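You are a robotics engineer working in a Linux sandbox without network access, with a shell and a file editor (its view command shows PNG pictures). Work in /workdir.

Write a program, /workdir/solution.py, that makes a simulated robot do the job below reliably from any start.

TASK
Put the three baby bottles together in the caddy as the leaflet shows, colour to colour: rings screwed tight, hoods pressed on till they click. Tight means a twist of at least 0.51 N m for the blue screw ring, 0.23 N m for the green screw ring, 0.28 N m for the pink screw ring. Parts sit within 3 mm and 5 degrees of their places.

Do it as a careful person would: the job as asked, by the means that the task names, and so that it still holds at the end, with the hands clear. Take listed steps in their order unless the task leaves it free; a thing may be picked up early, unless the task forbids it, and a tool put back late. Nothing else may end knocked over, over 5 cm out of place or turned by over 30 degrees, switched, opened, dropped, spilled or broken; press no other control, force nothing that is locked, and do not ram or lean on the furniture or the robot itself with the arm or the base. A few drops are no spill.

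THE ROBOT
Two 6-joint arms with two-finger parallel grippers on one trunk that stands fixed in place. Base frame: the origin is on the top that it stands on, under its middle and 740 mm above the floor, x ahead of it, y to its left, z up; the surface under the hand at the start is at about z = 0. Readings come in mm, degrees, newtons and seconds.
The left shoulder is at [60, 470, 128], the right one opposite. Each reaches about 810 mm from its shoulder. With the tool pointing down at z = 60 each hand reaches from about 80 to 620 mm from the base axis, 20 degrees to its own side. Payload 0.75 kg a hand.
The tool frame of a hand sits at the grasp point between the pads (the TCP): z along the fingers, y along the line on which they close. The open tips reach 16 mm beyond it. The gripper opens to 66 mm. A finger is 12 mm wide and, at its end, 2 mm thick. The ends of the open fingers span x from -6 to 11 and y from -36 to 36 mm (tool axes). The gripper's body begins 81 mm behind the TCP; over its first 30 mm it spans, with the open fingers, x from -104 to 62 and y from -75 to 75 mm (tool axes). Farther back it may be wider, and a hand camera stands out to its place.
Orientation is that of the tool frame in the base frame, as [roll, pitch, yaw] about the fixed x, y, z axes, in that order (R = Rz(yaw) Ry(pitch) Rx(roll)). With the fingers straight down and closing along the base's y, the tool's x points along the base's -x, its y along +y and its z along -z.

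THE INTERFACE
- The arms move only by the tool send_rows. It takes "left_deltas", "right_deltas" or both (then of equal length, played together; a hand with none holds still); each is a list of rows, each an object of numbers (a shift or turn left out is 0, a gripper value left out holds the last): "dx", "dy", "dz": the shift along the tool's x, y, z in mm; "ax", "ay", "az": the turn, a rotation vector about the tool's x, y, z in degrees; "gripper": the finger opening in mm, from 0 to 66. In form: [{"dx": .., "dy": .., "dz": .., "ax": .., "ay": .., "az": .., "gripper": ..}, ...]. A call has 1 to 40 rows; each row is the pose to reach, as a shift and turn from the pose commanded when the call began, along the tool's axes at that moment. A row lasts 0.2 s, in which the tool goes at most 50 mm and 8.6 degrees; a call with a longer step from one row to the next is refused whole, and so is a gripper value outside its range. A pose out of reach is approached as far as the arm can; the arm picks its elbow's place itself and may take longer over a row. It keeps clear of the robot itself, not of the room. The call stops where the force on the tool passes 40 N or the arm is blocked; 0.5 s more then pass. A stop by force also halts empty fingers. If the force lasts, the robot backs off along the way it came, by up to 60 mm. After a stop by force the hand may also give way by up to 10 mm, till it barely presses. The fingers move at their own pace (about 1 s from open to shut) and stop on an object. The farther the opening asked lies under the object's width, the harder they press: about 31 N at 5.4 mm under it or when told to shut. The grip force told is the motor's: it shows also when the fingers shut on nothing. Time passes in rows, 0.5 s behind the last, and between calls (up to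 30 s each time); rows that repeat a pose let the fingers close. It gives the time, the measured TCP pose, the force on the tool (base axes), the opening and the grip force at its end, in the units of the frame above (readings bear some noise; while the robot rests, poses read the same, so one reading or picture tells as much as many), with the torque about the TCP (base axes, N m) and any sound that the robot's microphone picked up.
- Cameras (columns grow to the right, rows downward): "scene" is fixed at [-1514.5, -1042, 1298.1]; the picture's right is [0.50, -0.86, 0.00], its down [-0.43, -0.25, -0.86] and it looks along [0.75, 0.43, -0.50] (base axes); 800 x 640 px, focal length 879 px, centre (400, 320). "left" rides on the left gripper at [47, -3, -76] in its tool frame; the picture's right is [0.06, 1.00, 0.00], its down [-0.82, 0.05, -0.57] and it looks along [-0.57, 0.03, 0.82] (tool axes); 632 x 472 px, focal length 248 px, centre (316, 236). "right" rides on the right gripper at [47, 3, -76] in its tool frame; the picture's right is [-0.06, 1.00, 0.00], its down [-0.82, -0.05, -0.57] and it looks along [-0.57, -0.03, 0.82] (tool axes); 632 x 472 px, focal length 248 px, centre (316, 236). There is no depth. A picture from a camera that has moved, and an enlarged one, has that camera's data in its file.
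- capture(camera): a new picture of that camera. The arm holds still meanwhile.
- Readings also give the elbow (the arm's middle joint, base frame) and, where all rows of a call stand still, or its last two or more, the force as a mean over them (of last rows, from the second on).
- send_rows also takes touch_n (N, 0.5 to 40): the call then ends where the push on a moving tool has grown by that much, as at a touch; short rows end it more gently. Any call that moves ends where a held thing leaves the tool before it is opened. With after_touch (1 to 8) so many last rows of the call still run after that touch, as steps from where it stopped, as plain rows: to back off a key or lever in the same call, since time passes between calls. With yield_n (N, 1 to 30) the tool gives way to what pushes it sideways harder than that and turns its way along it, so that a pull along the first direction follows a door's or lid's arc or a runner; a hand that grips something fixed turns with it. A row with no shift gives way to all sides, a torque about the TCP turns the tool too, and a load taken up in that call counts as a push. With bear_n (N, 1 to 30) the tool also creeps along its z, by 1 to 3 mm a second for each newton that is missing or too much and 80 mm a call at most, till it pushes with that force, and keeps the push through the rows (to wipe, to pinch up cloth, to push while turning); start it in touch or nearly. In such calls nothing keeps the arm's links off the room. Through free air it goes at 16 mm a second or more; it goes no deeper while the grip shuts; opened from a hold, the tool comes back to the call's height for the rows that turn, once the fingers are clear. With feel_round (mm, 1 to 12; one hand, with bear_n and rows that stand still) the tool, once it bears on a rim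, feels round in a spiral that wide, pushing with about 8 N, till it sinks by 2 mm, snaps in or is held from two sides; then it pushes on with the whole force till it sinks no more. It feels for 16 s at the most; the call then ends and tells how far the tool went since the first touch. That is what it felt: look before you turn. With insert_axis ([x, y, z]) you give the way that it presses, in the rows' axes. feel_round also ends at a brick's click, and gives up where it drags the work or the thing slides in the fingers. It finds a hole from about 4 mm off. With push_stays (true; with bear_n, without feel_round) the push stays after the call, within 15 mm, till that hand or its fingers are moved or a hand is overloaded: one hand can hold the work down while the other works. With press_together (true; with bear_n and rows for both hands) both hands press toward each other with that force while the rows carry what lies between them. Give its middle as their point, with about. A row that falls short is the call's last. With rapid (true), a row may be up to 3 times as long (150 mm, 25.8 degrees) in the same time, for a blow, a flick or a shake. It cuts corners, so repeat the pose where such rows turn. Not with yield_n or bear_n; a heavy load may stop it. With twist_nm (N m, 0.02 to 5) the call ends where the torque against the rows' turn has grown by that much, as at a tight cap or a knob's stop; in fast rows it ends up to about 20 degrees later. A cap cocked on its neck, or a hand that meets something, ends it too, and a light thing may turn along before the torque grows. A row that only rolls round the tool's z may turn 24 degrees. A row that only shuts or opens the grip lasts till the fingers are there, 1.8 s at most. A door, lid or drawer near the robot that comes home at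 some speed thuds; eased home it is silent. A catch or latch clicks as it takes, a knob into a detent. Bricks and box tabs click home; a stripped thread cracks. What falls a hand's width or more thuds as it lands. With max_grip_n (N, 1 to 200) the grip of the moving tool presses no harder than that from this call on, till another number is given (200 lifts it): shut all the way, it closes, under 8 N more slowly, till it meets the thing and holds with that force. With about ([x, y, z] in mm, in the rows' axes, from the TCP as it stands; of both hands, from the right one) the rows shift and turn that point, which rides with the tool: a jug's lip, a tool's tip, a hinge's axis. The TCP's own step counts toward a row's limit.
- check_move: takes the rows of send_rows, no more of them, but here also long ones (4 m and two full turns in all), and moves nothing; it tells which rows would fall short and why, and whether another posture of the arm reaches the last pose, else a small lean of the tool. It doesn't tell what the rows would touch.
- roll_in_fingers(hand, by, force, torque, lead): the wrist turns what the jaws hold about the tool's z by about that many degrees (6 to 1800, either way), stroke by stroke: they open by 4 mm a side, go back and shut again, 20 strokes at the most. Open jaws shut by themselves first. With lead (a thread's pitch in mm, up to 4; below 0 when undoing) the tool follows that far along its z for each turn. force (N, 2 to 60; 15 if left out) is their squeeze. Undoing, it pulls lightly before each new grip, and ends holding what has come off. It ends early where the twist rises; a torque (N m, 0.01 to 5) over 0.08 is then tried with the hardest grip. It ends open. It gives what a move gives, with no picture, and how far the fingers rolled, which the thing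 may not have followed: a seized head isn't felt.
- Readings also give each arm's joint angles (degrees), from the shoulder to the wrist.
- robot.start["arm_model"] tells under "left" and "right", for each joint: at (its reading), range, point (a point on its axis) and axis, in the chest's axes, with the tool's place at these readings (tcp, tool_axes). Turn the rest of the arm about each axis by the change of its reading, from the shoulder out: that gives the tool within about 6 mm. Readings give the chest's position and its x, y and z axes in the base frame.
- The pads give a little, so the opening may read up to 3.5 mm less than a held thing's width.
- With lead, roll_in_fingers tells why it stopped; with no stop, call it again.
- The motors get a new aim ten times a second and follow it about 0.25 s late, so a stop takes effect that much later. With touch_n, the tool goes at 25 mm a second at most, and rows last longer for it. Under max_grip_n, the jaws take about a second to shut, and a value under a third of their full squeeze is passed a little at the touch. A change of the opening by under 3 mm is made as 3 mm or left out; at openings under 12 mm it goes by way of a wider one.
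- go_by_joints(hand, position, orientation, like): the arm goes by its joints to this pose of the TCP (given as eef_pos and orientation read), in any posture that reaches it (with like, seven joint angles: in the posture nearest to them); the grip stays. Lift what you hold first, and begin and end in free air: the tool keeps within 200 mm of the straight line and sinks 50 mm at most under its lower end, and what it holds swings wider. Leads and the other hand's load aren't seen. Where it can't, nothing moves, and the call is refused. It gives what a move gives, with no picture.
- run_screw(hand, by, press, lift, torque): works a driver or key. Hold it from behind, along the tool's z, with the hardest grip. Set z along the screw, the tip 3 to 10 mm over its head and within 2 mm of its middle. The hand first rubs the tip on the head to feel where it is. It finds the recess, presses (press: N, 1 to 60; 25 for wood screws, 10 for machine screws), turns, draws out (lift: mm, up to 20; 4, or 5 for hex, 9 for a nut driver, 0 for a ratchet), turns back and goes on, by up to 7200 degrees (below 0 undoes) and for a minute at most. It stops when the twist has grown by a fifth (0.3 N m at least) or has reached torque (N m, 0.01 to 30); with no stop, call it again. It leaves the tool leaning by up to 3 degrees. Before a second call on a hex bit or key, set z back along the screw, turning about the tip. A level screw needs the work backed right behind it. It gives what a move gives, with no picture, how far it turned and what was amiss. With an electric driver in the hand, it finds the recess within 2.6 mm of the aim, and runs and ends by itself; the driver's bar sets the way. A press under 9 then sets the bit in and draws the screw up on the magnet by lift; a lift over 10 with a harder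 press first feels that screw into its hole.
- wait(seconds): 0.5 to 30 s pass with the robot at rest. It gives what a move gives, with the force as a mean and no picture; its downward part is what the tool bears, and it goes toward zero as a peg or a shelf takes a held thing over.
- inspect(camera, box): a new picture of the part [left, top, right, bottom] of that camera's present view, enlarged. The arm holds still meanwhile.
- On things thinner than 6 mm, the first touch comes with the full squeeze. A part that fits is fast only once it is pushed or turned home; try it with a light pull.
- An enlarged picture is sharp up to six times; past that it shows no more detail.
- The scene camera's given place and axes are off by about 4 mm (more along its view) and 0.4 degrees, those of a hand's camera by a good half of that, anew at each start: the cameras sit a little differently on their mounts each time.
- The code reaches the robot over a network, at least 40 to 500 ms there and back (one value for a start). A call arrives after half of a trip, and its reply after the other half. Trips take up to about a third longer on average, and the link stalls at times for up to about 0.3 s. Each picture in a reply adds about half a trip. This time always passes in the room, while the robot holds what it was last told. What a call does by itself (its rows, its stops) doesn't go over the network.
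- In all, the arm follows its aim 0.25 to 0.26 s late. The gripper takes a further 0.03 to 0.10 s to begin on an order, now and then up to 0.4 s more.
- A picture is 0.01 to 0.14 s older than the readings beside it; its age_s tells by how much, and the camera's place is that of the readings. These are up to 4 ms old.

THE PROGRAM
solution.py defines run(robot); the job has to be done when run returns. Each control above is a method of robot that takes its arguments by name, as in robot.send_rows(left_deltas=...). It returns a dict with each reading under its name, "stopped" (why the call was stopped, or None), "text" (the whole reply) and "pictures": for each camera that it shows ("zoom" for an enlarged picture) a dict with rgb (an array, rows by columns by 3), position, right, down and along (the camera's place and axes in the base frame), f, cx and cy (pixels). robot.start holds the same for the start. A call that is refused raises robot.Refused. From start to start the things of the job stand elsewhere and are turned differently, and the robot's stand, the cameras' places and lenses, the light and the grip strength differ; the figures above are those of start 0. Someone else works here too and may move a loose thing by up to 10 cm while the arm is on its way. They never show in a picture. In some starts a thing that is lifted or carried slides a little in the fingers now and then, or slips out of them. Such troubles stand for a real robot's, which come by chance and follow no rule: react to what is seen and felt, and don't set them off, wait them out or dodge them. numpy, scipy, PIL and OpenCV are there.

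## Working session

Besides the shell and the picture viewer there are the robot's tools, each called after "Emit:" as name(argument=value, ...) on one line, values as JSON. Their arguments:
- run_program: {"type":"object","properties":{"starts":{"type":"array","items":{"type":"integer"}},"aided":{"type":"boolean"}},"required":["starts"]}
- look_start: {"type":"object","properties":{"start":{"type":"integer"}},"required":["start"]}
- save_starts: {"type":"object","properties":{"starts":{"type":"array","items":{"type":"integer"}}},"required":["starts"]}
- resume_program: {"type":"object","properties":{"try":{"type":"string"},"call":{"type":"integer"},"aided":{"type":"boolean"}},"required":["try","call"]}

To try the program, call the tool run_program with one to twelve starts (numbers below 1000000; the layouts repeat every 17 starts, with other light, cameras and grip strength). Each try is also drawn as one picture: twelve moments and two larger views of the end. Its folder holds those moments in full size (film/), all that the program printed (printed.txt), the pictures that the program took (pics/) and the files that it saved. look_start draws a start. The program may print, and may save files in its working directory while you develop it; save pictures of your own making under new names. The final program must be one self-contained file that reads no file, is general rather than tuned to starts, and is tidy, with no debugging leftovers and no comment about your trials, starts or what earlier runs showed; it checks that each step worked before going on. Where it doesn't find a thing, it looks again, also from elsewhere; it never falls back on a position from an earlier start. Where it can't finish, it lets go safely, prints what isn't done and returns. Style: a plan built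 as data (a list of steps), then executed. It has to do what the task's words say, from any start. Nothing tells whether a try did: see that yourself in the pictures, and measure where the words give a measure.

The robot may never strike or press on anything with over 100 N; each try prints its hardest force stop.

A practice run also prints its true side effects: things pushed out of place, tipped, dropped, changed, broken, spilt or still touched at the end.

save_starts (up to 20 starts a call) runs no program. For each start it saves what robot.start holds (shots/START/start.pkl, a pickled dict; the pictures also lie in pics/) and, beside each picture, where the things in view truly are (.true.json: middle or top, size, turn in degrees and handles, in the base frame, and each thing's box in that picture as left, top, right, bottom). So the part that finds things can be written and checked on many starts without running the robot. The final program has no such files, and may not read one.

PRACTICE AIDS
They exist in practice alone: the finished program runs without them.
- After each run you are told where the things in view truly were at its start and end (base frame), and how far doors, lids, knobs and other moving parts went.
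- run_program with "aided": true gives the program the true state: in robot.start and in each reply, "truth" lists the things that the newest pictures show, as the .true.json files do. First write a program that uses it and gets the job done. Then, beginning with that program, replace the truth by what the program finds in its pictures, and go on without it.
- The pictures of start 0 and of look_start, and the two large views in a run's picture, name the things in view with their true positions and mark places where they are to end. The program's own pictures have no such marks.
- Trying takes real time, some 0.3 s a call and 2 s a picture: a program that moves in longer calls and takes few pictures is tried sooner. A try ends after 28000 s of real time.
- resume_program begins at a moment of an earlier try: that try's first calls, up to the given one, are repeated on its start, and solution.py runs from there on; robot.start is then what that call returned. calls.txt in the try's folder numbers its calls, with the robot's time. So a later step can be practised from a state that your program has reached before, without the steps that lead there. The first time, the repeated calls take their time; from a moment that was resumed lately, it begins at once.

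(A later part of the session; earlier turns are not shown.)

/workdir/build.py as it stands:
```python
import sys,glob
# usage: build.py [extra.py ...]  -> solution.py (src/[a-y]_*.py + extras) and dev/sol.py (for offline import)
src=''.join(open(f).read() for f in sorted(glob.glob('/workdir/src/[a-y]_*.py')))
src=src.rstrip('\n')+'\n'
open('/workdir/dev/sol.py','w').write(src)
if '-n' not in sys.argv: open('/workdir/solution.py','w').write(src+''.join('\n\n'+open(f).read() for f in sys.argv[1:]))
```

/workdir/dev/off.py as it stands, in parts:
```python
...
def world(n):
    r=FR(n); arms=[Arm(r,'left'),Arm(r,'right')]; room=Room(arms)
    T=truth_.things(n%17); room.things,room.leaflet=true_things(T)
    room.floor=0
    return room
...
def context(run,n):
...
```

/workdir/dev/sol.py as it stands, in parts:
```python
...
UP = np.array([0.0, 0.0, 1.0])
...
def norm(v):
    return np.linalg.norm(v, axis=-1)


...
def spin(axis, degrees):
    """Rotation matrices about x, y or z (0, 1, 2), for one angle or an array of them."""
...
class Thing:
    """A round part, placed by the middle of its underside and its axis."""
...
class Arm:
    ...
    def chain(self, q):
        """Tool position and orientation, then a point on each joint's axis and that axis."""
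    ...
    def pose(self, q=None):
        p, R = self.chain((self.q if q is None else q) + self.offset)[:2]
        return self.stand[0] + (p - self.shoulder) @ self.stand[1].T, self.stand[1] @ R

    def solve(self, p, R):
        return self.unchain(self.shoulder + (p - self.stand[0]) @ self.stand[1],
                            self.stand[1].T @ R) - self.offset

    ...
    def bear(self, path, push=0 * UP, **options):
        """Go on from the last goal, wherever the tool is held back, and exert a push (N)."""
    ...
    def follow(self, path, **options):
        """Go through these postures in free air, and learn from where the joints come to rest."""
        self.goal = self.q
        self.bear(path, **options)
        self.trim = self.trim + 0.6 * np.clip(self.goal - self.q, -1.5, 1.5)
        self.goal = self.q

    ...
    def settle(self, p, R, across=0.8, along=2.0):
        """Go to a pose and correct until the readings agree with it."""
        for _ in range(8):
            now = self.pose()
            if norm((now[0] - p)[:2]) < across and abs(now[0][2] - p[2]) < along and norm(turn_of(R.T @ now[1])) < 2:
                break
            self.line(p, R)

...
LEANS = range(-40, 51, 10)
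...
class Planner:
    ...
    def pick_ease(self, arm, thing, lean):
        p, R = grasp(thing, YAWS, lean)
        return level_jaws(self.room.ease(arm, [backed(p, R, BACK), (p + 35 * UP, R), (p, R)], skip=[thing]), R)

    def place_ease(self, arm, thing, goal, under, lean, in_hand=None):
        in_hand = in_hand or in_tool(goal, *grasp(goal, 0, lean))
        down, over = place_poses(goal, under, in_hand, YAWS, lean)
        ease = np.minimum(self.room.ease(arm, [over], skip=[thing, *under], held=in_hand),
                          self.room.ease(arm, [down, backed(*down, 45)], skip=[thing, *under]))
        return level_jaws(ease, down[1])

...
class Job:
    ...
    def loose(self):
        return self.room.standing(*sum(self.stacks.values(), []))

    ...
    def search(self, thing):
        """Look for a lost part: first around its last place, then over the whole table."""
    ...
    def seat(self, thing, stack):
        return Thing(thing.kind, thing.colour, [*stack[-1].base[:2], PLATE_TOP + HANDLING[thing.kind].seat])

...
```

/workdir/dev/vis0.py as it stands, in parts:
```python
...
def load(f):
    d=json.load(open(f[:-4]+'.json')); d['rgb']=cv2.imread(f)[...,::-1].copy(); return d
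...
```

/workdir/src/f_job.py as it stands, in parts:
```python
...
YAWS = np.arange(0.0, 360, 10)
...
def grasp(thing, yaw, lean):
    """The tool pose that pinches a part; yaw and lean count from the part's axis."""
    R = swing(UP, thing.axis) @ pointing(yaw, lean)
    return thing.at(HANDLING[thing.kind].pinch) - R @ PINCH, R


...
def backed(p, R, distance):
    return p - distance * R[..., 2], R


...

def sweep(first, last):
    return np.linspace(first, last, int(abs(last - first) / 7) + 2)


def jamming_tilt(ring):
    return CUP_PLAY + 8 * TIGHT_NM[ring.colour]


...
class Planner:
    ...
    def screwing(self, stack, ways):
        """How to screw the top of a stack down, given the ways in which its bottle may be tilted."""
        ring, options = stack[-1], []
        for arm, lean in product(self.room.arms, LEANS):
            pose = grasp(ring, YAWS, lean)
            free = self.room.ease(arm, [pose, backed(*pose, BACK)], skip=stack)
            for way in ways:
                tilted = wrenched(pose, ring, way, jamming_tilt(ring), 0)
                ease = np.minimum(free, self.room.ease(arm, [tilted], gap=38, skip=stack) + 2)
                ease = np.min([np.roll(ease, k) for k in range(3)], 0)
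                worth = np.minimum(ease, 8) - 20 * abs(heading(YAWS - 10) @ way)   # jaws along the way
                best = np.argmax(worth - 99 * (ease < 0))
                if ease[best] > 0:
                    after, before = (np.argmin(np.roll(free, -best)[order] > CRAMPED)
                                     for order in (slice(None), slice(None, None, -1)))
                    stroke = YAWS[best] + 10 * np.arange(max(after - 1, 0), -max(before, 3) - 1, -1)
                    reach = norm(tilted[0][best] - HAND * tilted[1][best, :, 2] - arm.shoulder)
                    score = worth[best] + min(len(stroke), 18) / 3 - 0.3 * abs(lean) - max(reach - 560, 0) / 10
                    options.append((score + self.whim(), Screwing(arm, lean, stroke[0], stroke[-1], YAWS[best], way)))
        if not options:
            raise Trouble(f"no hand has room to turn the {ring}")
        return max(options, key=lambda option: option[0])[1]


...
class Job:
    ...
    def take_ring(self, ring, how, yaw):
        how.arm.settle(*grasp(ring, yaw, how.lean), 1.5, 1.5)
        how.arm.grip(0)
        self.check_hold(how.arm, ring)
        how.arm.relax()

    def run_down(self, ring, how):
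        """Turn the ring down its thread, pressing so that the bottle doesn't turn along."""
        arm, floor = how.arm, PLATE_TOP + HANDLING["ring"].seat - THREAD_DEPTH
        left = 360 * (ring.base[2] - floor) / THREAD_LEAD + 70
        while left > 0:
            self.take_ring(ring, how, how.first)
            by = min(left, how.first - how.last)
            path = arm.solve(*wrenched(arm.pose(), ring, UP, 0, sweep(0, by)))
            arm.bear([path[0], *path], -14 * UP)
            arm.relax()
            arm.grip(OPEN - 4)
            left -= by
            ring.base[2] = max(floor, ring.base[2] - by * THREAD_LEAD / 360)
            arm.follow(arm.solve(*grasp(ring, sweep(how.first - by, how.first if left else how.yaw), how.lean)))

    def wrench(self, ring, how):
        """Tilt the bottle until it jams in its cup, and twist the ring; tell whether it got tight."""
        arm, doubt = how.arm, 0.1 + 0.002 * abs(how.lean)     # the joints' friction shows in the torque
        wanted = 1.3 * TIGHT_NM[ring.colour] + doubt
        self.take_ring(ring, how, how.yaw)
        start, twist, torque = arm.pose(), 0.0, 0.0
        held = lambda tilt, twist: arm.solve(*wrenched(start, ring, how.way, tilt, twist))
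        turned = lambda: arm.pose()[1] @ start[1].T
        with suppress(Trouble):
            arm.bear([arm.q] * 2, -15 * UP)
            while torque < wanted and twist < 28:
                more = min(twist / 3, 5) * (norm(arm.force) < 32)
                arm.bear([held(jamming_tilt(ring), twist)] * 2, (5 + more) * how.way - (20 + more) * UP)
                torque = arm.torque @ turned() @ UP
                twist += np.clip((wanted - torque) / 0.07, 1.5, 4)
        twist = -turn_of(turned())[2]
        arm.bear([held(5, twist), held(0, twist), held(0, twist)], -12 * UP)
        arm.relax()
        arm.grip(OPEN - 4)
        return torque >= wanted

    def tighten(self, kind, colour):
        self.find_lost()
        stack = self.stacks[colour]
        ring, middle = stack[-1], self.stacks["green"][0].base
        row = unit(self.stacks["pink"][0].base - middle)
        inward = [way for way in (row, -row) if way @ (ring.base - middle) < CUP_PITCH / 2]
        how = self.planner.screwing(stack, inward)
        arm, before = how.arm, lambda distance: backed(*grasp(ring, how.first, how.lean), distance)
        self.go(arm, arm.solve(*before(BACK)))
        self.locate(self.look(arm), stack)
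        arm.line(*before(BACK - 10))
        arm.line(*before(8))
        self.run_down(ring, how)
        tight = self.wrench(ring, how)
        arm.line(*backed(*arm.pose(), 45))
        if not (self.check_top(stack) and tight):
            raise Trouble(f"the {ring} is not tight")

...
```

```bash
cd /workdir; python3 - <<'E'
import sys; sys.path.insert(0,'dev'); from ed import *
sub('f_job.py','''def sweep(first, last):''','''def ring_grasp(ring, yaw, lean):
    """Leaning fingers go down to the ring's flange, or their corners would slip off its edge."""
    p, R = grasp(ring, yaw, lean)
    return p - 6 * (abs(lean) > 10) * UP, R


def sweep(first, last):''')
sub('f_job.py','pose = grasp(ring, YAWS, lean)\n','pose = ring_grasp(ring, YAWS, lean)\n')
sub('f_job.py','how.arm.settle(*grasp(ring,','how.arm.settle(*ring_grasp(ring,')
sub('f_job.py','arm.follow(arm.solve(*grasp(ring, sweep','arm.follow(arm.solve(*ring_grasp(ring, sweep')
sub('f_job.py','backed(*grasp(ring, how.first','backed(*ring_grasp(ring, how.first')
sub('f_job.py','THREAD_LEAD + 70','THREAD_LEAD + 130')
sub('f_job.py','arm.bear([path[0], *path], -14 * UP)','arm.bear([path[0], *path], -18 * UP)')
sub('f_job.py','start, twist, torque = arm.pose(), 0.0, 0.0','start, twist, torque, harder = arm.pose(), 0.0, 0.0, 0')
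sub('f_job.py','''                more = min(twist / 3, 5) * (norm(arm.force) < 32)
                arm.bear([held(jamming_tilt(ring), twist)] * 2, (5 + more) * how.way - (20 + more) * UP)
                torque = arm.torque @ turned() @ UP
''','''                arm.bear([held(jamming_tilt(ring), twist)] * 2, (5 + 2 * harder) * how.way - (20 + harder) * UP)
                before, torque = torque, max(torque, arm.torque @ turned() @ UP)
                if twist and torque < before + 0.07 and norm(arm.force) < 31:     # the bottle slips
                    harder = min(harder + 1, 7)
''')
E
cat dev/t16.py; ls runs/044_start0 runs/045_start0; ls /tmp/*.pkl | head -20
```

```text
import sys,re,collections; sys.path.insert(0,'/workdir/dev')
from off import *
from scipy.optimize import differential_evolution as de
O=pickle.load(open('runs/044_start0/probe.pkl','rb'))+[o[1:] for o in pickle.load(open('runs/045_start0/probe.pkl','rb'))]; arm=world(0).arms[1]
B=[];G=[];B0=[]
for p,t in O:
    if 'every row' in t: G.append(p[-1]); continue
    m=re.search(r'row (\d+)',t); i=int(m.group(1))-1
    if p[i][0]>-65 and 'body' in t: B.append(p[i]); B0.append(p[i-1])
B=np.array(B);G=np.array(G);B0=np.array(B0)
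print(np.percentile(B[:,2],[10,30,50,70,80,90,95,100]))
keep=B[:,2]<153; M=(B+B0)[keep]/2; G=G[G[:,2]<153]; print(len(M))
def dist(q,x):
    P,R=arm.chain(q)[:2]; top,lo=x[:2]; S=np.array([[x[2],x[3],x[4]],[x[2],-x[3],x[4]],[x[6],0,x[7]],[x[9],0,x[10]]]); rad=x[[5,5,8,11]]
    c=P[:,None]+S@np.swapaxes(R,1,2)
    return np.hypot(norm(c[...,:2]-arm.shoulder[:2]),c[...,2]-np.clip(c[...,2],lo,top))-rad
def cost(x): return np.mean(np.abs(dist(M,x).min(1))**1.5)+np.mean(np.maximum(-dist(G,x).min(1),0)**1.5)
r=de(cost,[(40,200),(0,130),(-40,40),(10,90),(-130,0),(50,160),(-110,0),(-140,0),(40,170),(0,70),(-140,16),(40,170)],seed=0,maxiter=300,popsize=12,tol=1e-3); print(r.x,r.fun)
d=dist(M,r.x); print(np.percentile(d.min(1),[0,3,10,50,90,97,100]),np.bincount(d.argmin(1)))
print(M[np.argsort(-d.min(1))[:8]])
def dist2(q,x):
    P,R=arm.chain(q)[:2]; S=np.array([[0,x[1],x[2]],[0,-x[1],x[2]]]); c=P[:,None]+S@np.swapaxes(R,1,2)
    return norm(c-np.r_[arm.shoulder[:2],x[0]]).min(1)-x[3]
def cost(x): d=dist2(M,x); return np.mean(np.abs(d)**2)+np.mean(np.maximum(-dist2(G,x),0)**2)
r=de(cost,[(-100,200),(10,90),(-130,16),(50,260)],seed=0,tol=1e-4); print(r.x,r.fun,np.percentile(dist2(M,r.x),[0,3,10,50,90,97,100]))
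runs/044_start0:
calls.txt
film
film.png
pics
printed.txt
probe.pkl
solution.py

runs/045_start0:
calls.txt
film
film.png
pics
printed.txt
probe.pkl
solution.py
/tmp/badata.pkl
/tmp/cal_025_start12.pkl
/tmp/cal_025_start4.pkl
/tmp/cal_026_start18.pkl
/tmp/cal_026_start23.pkl
/tmp/cal_026_start25.pkl
/tmp/cal_026_start28.pkl
/tmp/cal_026_start32.pkl
/tmp/cal_026_start33.pkl
/tmp/cases_043_start102.pkl
/tmp/cases_043_start103.pkl
/tmp/cases_043_start105.pkl
/tmp/cases_043_start108.pkl
/tmp/cases_043_start113.pkl
/tmp/cases_046_start119.pkl
/tmp/cases_046_start122.pkl
/tmp/cases_046_start125.pkl
/tmp/cases_046_start127.pkl
/tmp/cases_046_start131.pkl
/tmp/cases_046_start132.pkl
```

```bash
cd /workdir; cat > dev/t30.py <<'E'
import sys,re; sys.path.insert(0,'/workdir/dev')
from off import *
O=pickle.load(open('/workdir/runs/044_start0/probe.pkl','rb'))+[o[1:] for o in pickle.load(open('/workdir/runs/045_start0/probe.pkl','rb'))]; arm=world(0).arms[1]
rows=[]
for p,t in O:
    if 'every row' in t: continue
    i=int(re.search(r'row (\d+)',t).group(1))-1
    if p[i][0]>-65 and 'body' in t and p[i][2]<153:
        q=(p[i]+p[i-1])/2; P,R=arm.chain(q)[:2]; d=P-arm.shoulder; az=np.degrees(np.arctan2(d[1],d[0])); Rr=spin(2,-az)@R
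        kn=P+np.array([(0,-31,-41),(0,31,-41)])@R.T
        if P[2]<90: rows.append((norm(d[:2]),P[2],np.degrees(np.arctan2(Rr[0,2],-Rr[2,2])),np.degrees(np.arcsin(Rr[1,2])),np.degrees(np.arcsin(abs(Rr[0,1]))),q[5],q[2],norm(kn-[*arm.shoulder[:2],33]).min()-155,norm(arm.chain(p[i])[0]-arm.chain(p[i-1])[0])))
rows=np.array(rows); print(len(rows),'r z outlean sidelean jawradial J6 J3 resid step'); print(rows[np.argsort(rows[:,4])].round())
job,L=context('046_start131',10000); P=job.planner
hood=[t for t in job.loose() if t.kind=='hood' and t.colour=='green'][0]; print(hood.base,[(str(t),t.base) for t in job.loose()])
a=job.arms[1]
for l in LEANS: print(l,P.pick_ease(a,hood,l).round()[::1].astype(int).clip(-30).tolist(), round(P.place_ease(a,hood,job.seat(hood,job.stacks['green']),job.stacks['green'],l).max()))
E
python3 build.py -n; cd dev; python3 t30.py
```

```text
154 r z outlean sidelean jawradial J6 J3 resid step
[[118.  20. -29. ... 147. -18.   5.]
 [123.  20. -29. ... 147. -13.   5.]
 [122.  70. -29. ... 143.   3.   5.]
 ...
 [156.  73.  -0. ... 150.  -6.   7.]
 [171.  42.   0. ... 151.  -7.   7.]
 [174.  35.   0. ... 152.  -6.   6.]]
[ 188.  -468.7    0. ] [('green hood', array([ 188. , -468.7,    0. ])), ('pink hood', array([ 362.2, -471.6,    0. ]))]
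-40 [-24, -11, 1, -6, -12, -20, -27, -30, -30, -30, -30, -30, -30, -30, -30, -30, -30, -30, -30, -30, -30, -30, -30, -30, -30, -30, -30, -30, -30, -30, -28, -21, -13, -6, 0, -14] 10
-30 [1, 0, -5, -11, -18, -25, -30, -30, -30, -30, -30, -30, -30, -30, -30, -30, -30, -30, -30, -30, -30, -30, -30, -30, -30, -30, -30, -30, -30, -30, -30, -26, -19, -12, -6, -1] 16
-20 [-3, -7, -12, -18, -24, -30, -30, -30, -30, -30, -30, -30, -30, -30, -30, -30, -30, -30, -30, -30, -30, -30, -30, -30, -30, -30, -30, -30, -30, -30, -30, -30, -25, -19, -13, -8] 20
-10 [-10, -14, -20, -30, -30, -30, -30, -30, -30, -30, -30, -30, -30, -30, -30, -30, -30, -30, -30, -30, -30, -30, -30, -30, -30, -30, -30, -30, -30, -30, -30, -30, -30, -30, -20, -15] 20
0 [-30, -30, -30, -30, -30, -30, -30, -30, -30, -30, -30, -30, -30, -30, -30, -30, -30, -30, -30, -30, -30, -30, -30, -30, -30, -30, -30, -30, -30, -30, -30, -30, -30, -30, -30, -30] 20
10 [-30, -30, -30, -30, -30, -30, -30, -30, -30, -30, -30, -30, -30, -30, -30, -30, -30, -30, -30, -30, -30, -30, -30, -30, -30, -30, -30, -30, -30, -30, -30, -30, -30, -30, -30, -30] 20
20 [-30, -30, -30, -30, -30, -30, -30, -30, -30, -30, -30, -30, -30, -30, -29, -23, -30, -30, -30, -30, -30, -22, -28, -30, -30, -30, -30, -30, -30, -30, -30, -30, -30, -30, -30, -30] 20
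30 [-30, -30, -30, -30, -30, -30, -30, -30, -30, -30, -30, -30, -30, -29, -22, -30, -30, -30, -30, -30, -30, -15, -21, -28, -30, -30, -30, -30, -30, -30, -30, -30, -30, -30, -30, -30] 16
40 [-30, -30, -30, -30, -30, -30, -30, -30, -30, -30, -30, -30, -30, -30, -30, -30, -30, -30, -30, -30, -30, -30, -16, -23, -30, -30, -30, -30, -30, -30, -30, -30, -30, -30, -30, -30] 10
50 [-30, -30, -30, -30, -30, -30, -30, -30, -30, -30, -30, -30, -30, -30, -30, -30, -30, -30, -30, -30, -30, -30, -30, -18, -26, -30, -30, -30, -30, -30, -30, -30, -30, -30, -30, -30] 5
```

```bash
cd /workdir/dev; sed -i 's/print(rows\[np.argsort(rows\[:,4\])\].round())/np.set_printoptions(threshold=99999); print(rows[np.argsort(rows[:,4])][::2].round().astype(int))/; s/^for l in LEANS.*//' t30.py; python3 t30.py; python3 - <<'E'
from off import *
for n in range(17):
    r=world(n); print(n,[(str(t),round(norm((t.base-a.shoulder)[:2]))) for t in r.things for a in r.arms if norm((t.base-a.shoulder)[:2])<165])
E
```

```text
154 r z outlean sidelean jawradial J6 J3 resid step
[[ 118   20  -29   -6   12  176  147  -18    5]
 [ 122   70  -29   -6   12  175  143    3    5]
 [ 122   70  -15    3   12 -173  149   -4    5]
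 [ 128   20  -42  -17   24  174  139   -7    5]
 [ 128   20  -28  -12   24  171  146  -15    5]
 [ 132   70  -28  -12   24  169  141    6    5]
 [ 132   70  -14   -6   24  165  147   -1    5]
 [ 137   20  -14   -6   24  166  152  -14    5]
 [ 142   70    0    0   24   24  152   -1    5]
 [ 138   85   -7    4   28   22  147    7    6]
 [ 146   80  -23   16   35   17  140   15    6]
 [ 141   32  -23   15   36 -164  145   -8    6]
 [ 138   20  -39   25   36 -170  139   -5    5]
 [ 137   70  -25   17   36 -164  142    3    5]
 [ 143   20  -25   17   36 -166  145   -8    5]
 [ 142   70  -12   -9   36  157  147    2    5]
 [ 152   20  -12   -9   36  158  150   -6    5]
 [ 142   70    0    0   36  144  152   -6    5]
 [ 147   70    0    0   36   36  152   -2    5]
 [ 157   54   -3   -2   38  147  151    0    6]
 [ 139   77  -18   16   44 -157  144    2    7]
 [ 152   54   -6    7   48 -143  150   -6    7]
 [ 143   20  -34  -32   48  167  140   -9    5]
 [ 147   20  -21  -22   48  161  145  -10    5]
 [ 153   20  -21   22   48 -161  144   -6    5]
 [ 147   70  -10   11   48 -148  147    0    5]
 [ 162   20  -10   11   48 -150  149   -3    5]
 [ 152   70    0    0   48 -132  151   -2    5]
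 [ 152   70    0    0   48   48  151   -2    5]
 [ 146   86    0    0   48 -132  150    1    6]
 [ 167   59   -1    1   51   49  150    5    7]
 [ 168   49   -6    9   55   41  148    4    7]
 [ 146   87  -11  -16   57  146  144    6    7]
 [ 152   20  -27  -38   60  164  141   -8    5]
 [ 147   70  -16  -26   60  152  144   -2    5]
 [ 157   20  -16  -26   60  156  146   -8    5]
 [ 152   70   -8  -13   60  139  147   -1    5]
 [ 162   20   -8  -13   60  142  150   -9    5]
 [ 152   70    0    0   60  120  151   -6    5]
 [ 157   70    0    0   60   60  150   -2    5]
 [ 183   36    3   -6   60   73  152    5    6]
 [ 158   73   -8  -15   63  -42  146    4    7]
 [ 171   42   -2    4   67   60  151   -2    7]
 [ 176   47    1   -2   69   73  151    2    6]
 [ 158   70   -8   21   70   41  146    1    6]
 [ 162   39  -15   37   71 -155  144   -5    6]
 [ 157   20  -17  -42   72  161  144  -12    5]
 [ 152   70  -10  -28   72  146  145   -4    5]
 [ 162   20  -10  -28   72  150  148  -11    5]
 [ 152   70   -5   14   72 -131  148   -6    5]
 [ 162   20   -5  -14   72  134  152  -15    5]
 [ 152   70    0    0   72  -72  151   -9    5]
 [ 157   70    0    0   72 -108  150   -5    5]
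 [ 157   70    5   14   72 -100  152   -9    5]
 [ 197   20   10   28   72 -131  152    9    5]
 [ 197   20   17  -42   72  150  151    6    5]
 [ 151   72   -4   12   74 -126  149   -7    7]
 [ 160   69   -8   28   74 -143  145    1    6]
 [ 162   49   -5   21   76 -136  148   -7    6]
 [ 170   48    0   -1   77 -102  151   -5    7]
 [ 148   89   -3   13   78 -123  147    0    7]
 [ 153   82    1    5   79  -88  150   -3    7]
 [ 172   41   -2  -20   84  130  149   -4    6]
 [ 157   70   -3  -30   84  139  147   -5    5]
 [ 172   20   -6  -45   84  157  145   -6    5]
 [ 172   20   -3  -30   84  144  149   -8    5]
 [ 152   70   -2  -15   84  121  150  -10    5]
 [ 172   20   -2   15   84 -125  152   -9    5]
 [ 157   70    0    0   84  -96  150   -6    5]
 [ 157   70    0    0   84   84  150   -6    5]
 [ 162   70    2   15   84 -110  150   -3    5]
 [ 187   20    3   30   84 -138  150    2    5]
 [ 187   20    6   45   84 -153  148    2    5]
 [ 167   70    3   30   84 -131  149   -1    5]
 [ 165   65    2   24   85 -126  150   -5    7]
 [ 174   53    2  -21   85  -58  150   -1    6]
 [ 171   42    0  -20   89  124  151   -7    7]]
[ 188.  -468.7    0. ] [('green hood', array([ 188. , -468.7,    0. ])), ('pink hood', array([ 362.2, -471.6,    0. ]))]
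0 [('pink hood', 134)]
1 []
2 []
3 [('pink bottle', 157), ('teat', 142)]
4 []
5 []
6 []
7 [('green hood', 164)]
8 [('pink bottle', 144)]
9 [('green hood', 153)]
10 [('pink ring', 146)]
11 []
12 [('green hood', 133)]
13 []
14 []
15 []
16 []
```

```bash
cd /workdir; cat > dev/t31.py <<'E'
import sys,re; sys.path.insert(0,'/workdir/dev')
from off import *
from scipy.optimize import differential_evolution as de
O=pickle.load(open('/workdir/runs/044_start0/probe.pkl','rb'))+[o[1:] for o in pickle.load(open('/workdir/runs/045_start0/probe.pkl','rb'))]; arm=world(0).arms[1]
B=[];G=[]
for p,t in O:
    if 'every row' in t: G.append(p[-1]); continue
    i=int(re.search(r'row (\d+)',t).group(1))-1
    if p[i][0]>-65 and 'body' in t and p[i][2]<153: B.append((p[i]+p[i-1])/2)
M=np.array(B); G=np.array(G); G=G[G[:,2]<153]; z=arm.chain(M)[0][:,2]; print(len(M),np.percentile(z,[0,50,80,90,100]))
P,R=arm.chain(M)[:2]; PG,RG=arm.chain(G)[:2]
def d(P,R,x):
    S=np.array([[x[0],x[1],x[2]],[x[0],-x[1],x[2]],[0,0,x[6]]]); c=P[:,None]+S@np.swapaxes(R,1,2)
    return (np.hypot(norm(c[...,:2]-arm.shoulder[:2]),c[...,2]-np.clip(c[...,2],x[3],x[3]+x[4]))-[x[5],x[5],x[7]]).min(1)
def cost(x): return np.mean(d(P,R,x)**2)+np.mean(np.maximum(-d(PG,RG,x),0)**2)
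for b in ((0,1),(60,200)):
  r=de(cost,[(-30,30),(10,90),(-130,16),(-50,150),(0,150),(60,220),(-200,16),b],seed=0,tol=1e-4); e=d(P,R,r.x); print(r.x,r.fun,np.percentile(e,[0,3,10,50,90,97,100]),'low',np.percentile(e[z<40],[0,10,50,90,100]))
  for lean,yaw in((-30,0),(-30,10),(-20,0),(0,0)):
    p,RR=grasp(Thing('hood','green',[187,-470,0]),np.array([yaw*1.]),lean); print(lean,yaw,d(p,RR,r.x))
E
python3 dev/t31.py
```

```text
202 [ 20.   70.  100.6 120.  120. ]
[  3.4  30.5 -38.3   1.   28.1 152.5 -64.1   0.7] 40.08691436903028 [-13.5  -9.5  -7.   -1.2   8.7  13.9  16.9] low [-13.5  -8.6  -4.1   5.   11.1]
-30 0 [2.]
-30 10 [-2.7]
-20 0 [-4.5]
0 0 [-19.1]
[  3.6  31.7 -37.3 -39.1  67.7 151.4 -10.6 135.3] 39.46087057930621 [-12.7  -9.4  -6.9  -0.8   8.7  13.9  16.9] low [-12.7  -7.9  -3.8   4.8  11.1]
-30 0 [2.7]
-30 10 [-2.2]
-20 0 [-3.7]
0 0 [-18.]
```

```bash
cd /workdir && wc -l src/*.py && cat src/c_room.py
```

```text
  191 src/a_geometry.py
  235 src/b_arm.py
  127 src/c_room.py
  257 src/d_vision.py
  168 src/e_survey.py
  634 src/f_job.py
   36 src/g_plan.py
 1648 total

# ---------------------------------------------------------------- room to move

MAST_BALLS = np.array([(0, 0, 0, 52), (0, 0, 45, 48)]
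                      + [(-0.33 * h, 0, 90 + h, 42) for h in range(0, 400, 50)], float)
ROOMY, CRAMPED = 20.0, 3.0      # free distances that leave nothing to wish, and that just do
LEAFLET_WIDTH, LEAFLET_HEIGHT, LEAFLET_SLOPE = 420.0, 265.0, 0.5


def box_distance(*beyond):
    """Signed distance to a box, from how far a point lies beyond each pair of its faces."""
    beyond = np.stack(np.broadcast_arrays(*beyond))
    return np.sqrt(np.sum(np.maximum(beyond, 0) ** 2, 0)) + np.minimum(beyond.max(0), 0)


class Room:
    """What is known to stand on the table, and ways for the arms between it."""

    def __init__(self, arms):
        self.arms = arms
        self.things = []
        self.floor = 127.0      # until the table has been seen, keep above all that may be on it
        self.leaflet = np.array([450.0, 0, 0]), heading(0)   # middle of its foot line, way into it
        self.random = np.random.default_rng(0)

    def other(self, arm):
        return self.arms[self.arms[0] is arm]

    def standing(self, *but):
        return [t for t in self.things if t not in but and t not in [arm.load for arm in self.arms]]

    def clearance(self, arm, q, gap=OPEN, skip=(), partner=None, held=None):
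        """Least free distance for each posture; below zero where it can't be taken."""
        q = np.atleast_2d(q)
        valid = ((q >= JOINT_LOW) & (q <= JOINT_HIGH)).all(1)
        out = np.full(len(q), -99.0)
        for part in np.array_split(np.flatnonzero(valid), valid.sum() // 200 + 1):
            if len(part):
                out[part] = self.free_distance(arm, q[part], gap, skip, partner, held)
        return out

    def free_distance(self, arm, q, gap, skip, partner, held):
        centres, radii = arm.balls(q, gap)
        p, R = arm.pose(q)
        if held:
            spots = held.at(np.linspace(0.15, 0.85, 3)[:, None] * held.height)
            centres = np.concatenate([p[:, None] + spots @ np.swapaxes(R, 1, 2), centres], 1)
            radii = np.r_[[held.radius + 2] * 3, radii]
        posts = np.array([post for t in self.standing(*skip) for post in t.posts()]
                         + [(*self.other(arm).shoulder[:2], 95, 170)])
        hand = slice(None, -10)
        x, y, z = (centres[..., i, None] for i in range(3))
        free = [box_distance(np.hypot(x - posts[:, 0], y - posts[:, 1]) - posts[:, 2],
                             z - posts[:, 3]).min(2) - radii]
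        low = np.arange(len(radii)) < len(radii) - len(BODY_BALLS) - 12    # fingers and load may go low
        free.append((centres[..., 2] - radii - self.floor + 12 * low)[:, hand])
        balls = MAST_BALLS if partner is None else np.vstack([MAST_BALLS, np.column_stack(partner)])
        free.append((norm(centres[:, :, None] - balls[:, :3]) - balls[:, 3]).min(2) - radii)
        free.append(box_distance(norm(centres[:, hand, :2] - arm.shoulder[:2]) - 62,
                                 centres[:, hand, 2] - 175) - radii[hand])
        knuckles = p[:, None] + [(0, -31, -41), (0, 31, -41)] @ np.swapaxes(R, 1, 2)
        free.append(norm(knuckles - [*arm.shoulder[:2], 33]) - 155)     # the robot won't go nearer its foot
        foot, inward = self.leaflet
        depth, height = (centres - foot) @ inward, centres[..., 2]
        free.append(box_distance(
            (LEAFLET_SLOPE * height - depth) / np.hypot(1, LEAFLET_SLOPE), depth - 200,
            abs((centres - foot) @ np.cross(UP, inward)) - LEAFLET_WIDTH / 2,
            height - LEAFLET_HEIGHT) - radii - 4)
        return np.concatenate(free, 1).min(1)

    def ease(self, arm, poses, **how):
        """For arrays of tool poses to be taken in turn: the least room, to things or joint limits."""
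        least = ROOMY
        for p, R in poses:
            q = arm.solve(p, R).reshape(-1, 6)
            slack = np.minimum(q - JOINT_LOW, JOINT_HIGH - q) * [6, 3, 2, 2, 3, 2]
            room = np.minimum(self.clearance(arm, q, **how), slack.min(1))
            least = np.minimum(least, room.reshape(p.shape[:-1]))
        return least

    def routes(self, arm, goal, margin):
        """Ways from the present posture to the goal, as lists of postures, the shortest first."""
        other = self.other(arm)
        partner = other.balls(other.q, OPEN)
        free = lambda q: self.clearance(arm, np.clip(q, JOINT_LOW, JOINT_HIGH), arm.gap,
                                        partner=partner, held=arm.in_hand)
        ends = np.array([arm.q, goal])
        end_free = free(ends)
        weights = np.array([8, 7, 5, 3, 3, 1.5])

        def passable(a, b):
            q = np.linspace(a, b, int(norm((b - a) * weights) / 18) + 2)
            away = norm((q[:, None] - ends) * weights)
            return (free(q) >= np.minimum((end_free - 3 + 0.15 * away).min(1), margin)).all()

        if passable(*ends):
            yield [goal]
        p, R = arm.pose(np.linspace(*ends, 7))
        raised = [arm.solve(p + h * UP, R) for h in (30, 70, 120, 180)]
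        mix = self.random.random((400, 1))
        loose = ends[0] + mix * (ends[1] - ends[0]) + self.random.random((400, 1)) * (
            self.random.normal(size=(400, 6)) * [25, 15, 15, 20, 15, 20] - [8, 25, 0, 0, 0, 0])
        vias = np.clip(np.vstack(raised + [loose]), JOINT_LOW + 1, JOINT_HIGH - 1)
        vias = vias[free(vias) > margin + 5]
        legs = norm((vias[:, None] - ends) * weights)
        first = [i for i in np.argsort(legs[:, 0])[:70] if passable(ends[0], vias[i])]
        last = [i for i in np.argsort(legs[:, 1])[:70] if passable(vias[i], ends[1])]
        length = lambda i, j: legs[i, 0] + norm((vias[i] - vias[j]) * weights) + legs[j, 1]
        pairs = sorted(product(first, last), key=lambda pair: length(*pair))
        while pairs:        # ever more are passed over, to get to the long ways round in good time
            i, j = pairs[0]
            pairs = pairs[1 + (len(first) * len(last) - len(pairs)) // 40:]
            if passable(vias[i], vias[j]):
                yield [vias[i], vias[j], goal]

    def travel(self, arm, goal):
        """Take the arm to a posture through free air."""
        arm.fall_in_step()
        for margin in (22, 18, 12):
            for route in islice(self.routes(arm, goal, margin), 4):
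                if arm.allowed(route):
                    path = []
                    for a, b in zip([arm.q, *route], route):
                        path += arm.subdivide([a, b], 30 if arm.load else 40, 7.5) + [b]
                    return arm.follow(path[:-1])
        raise Trouble(f"no free way for the {arm.name} arm")
```

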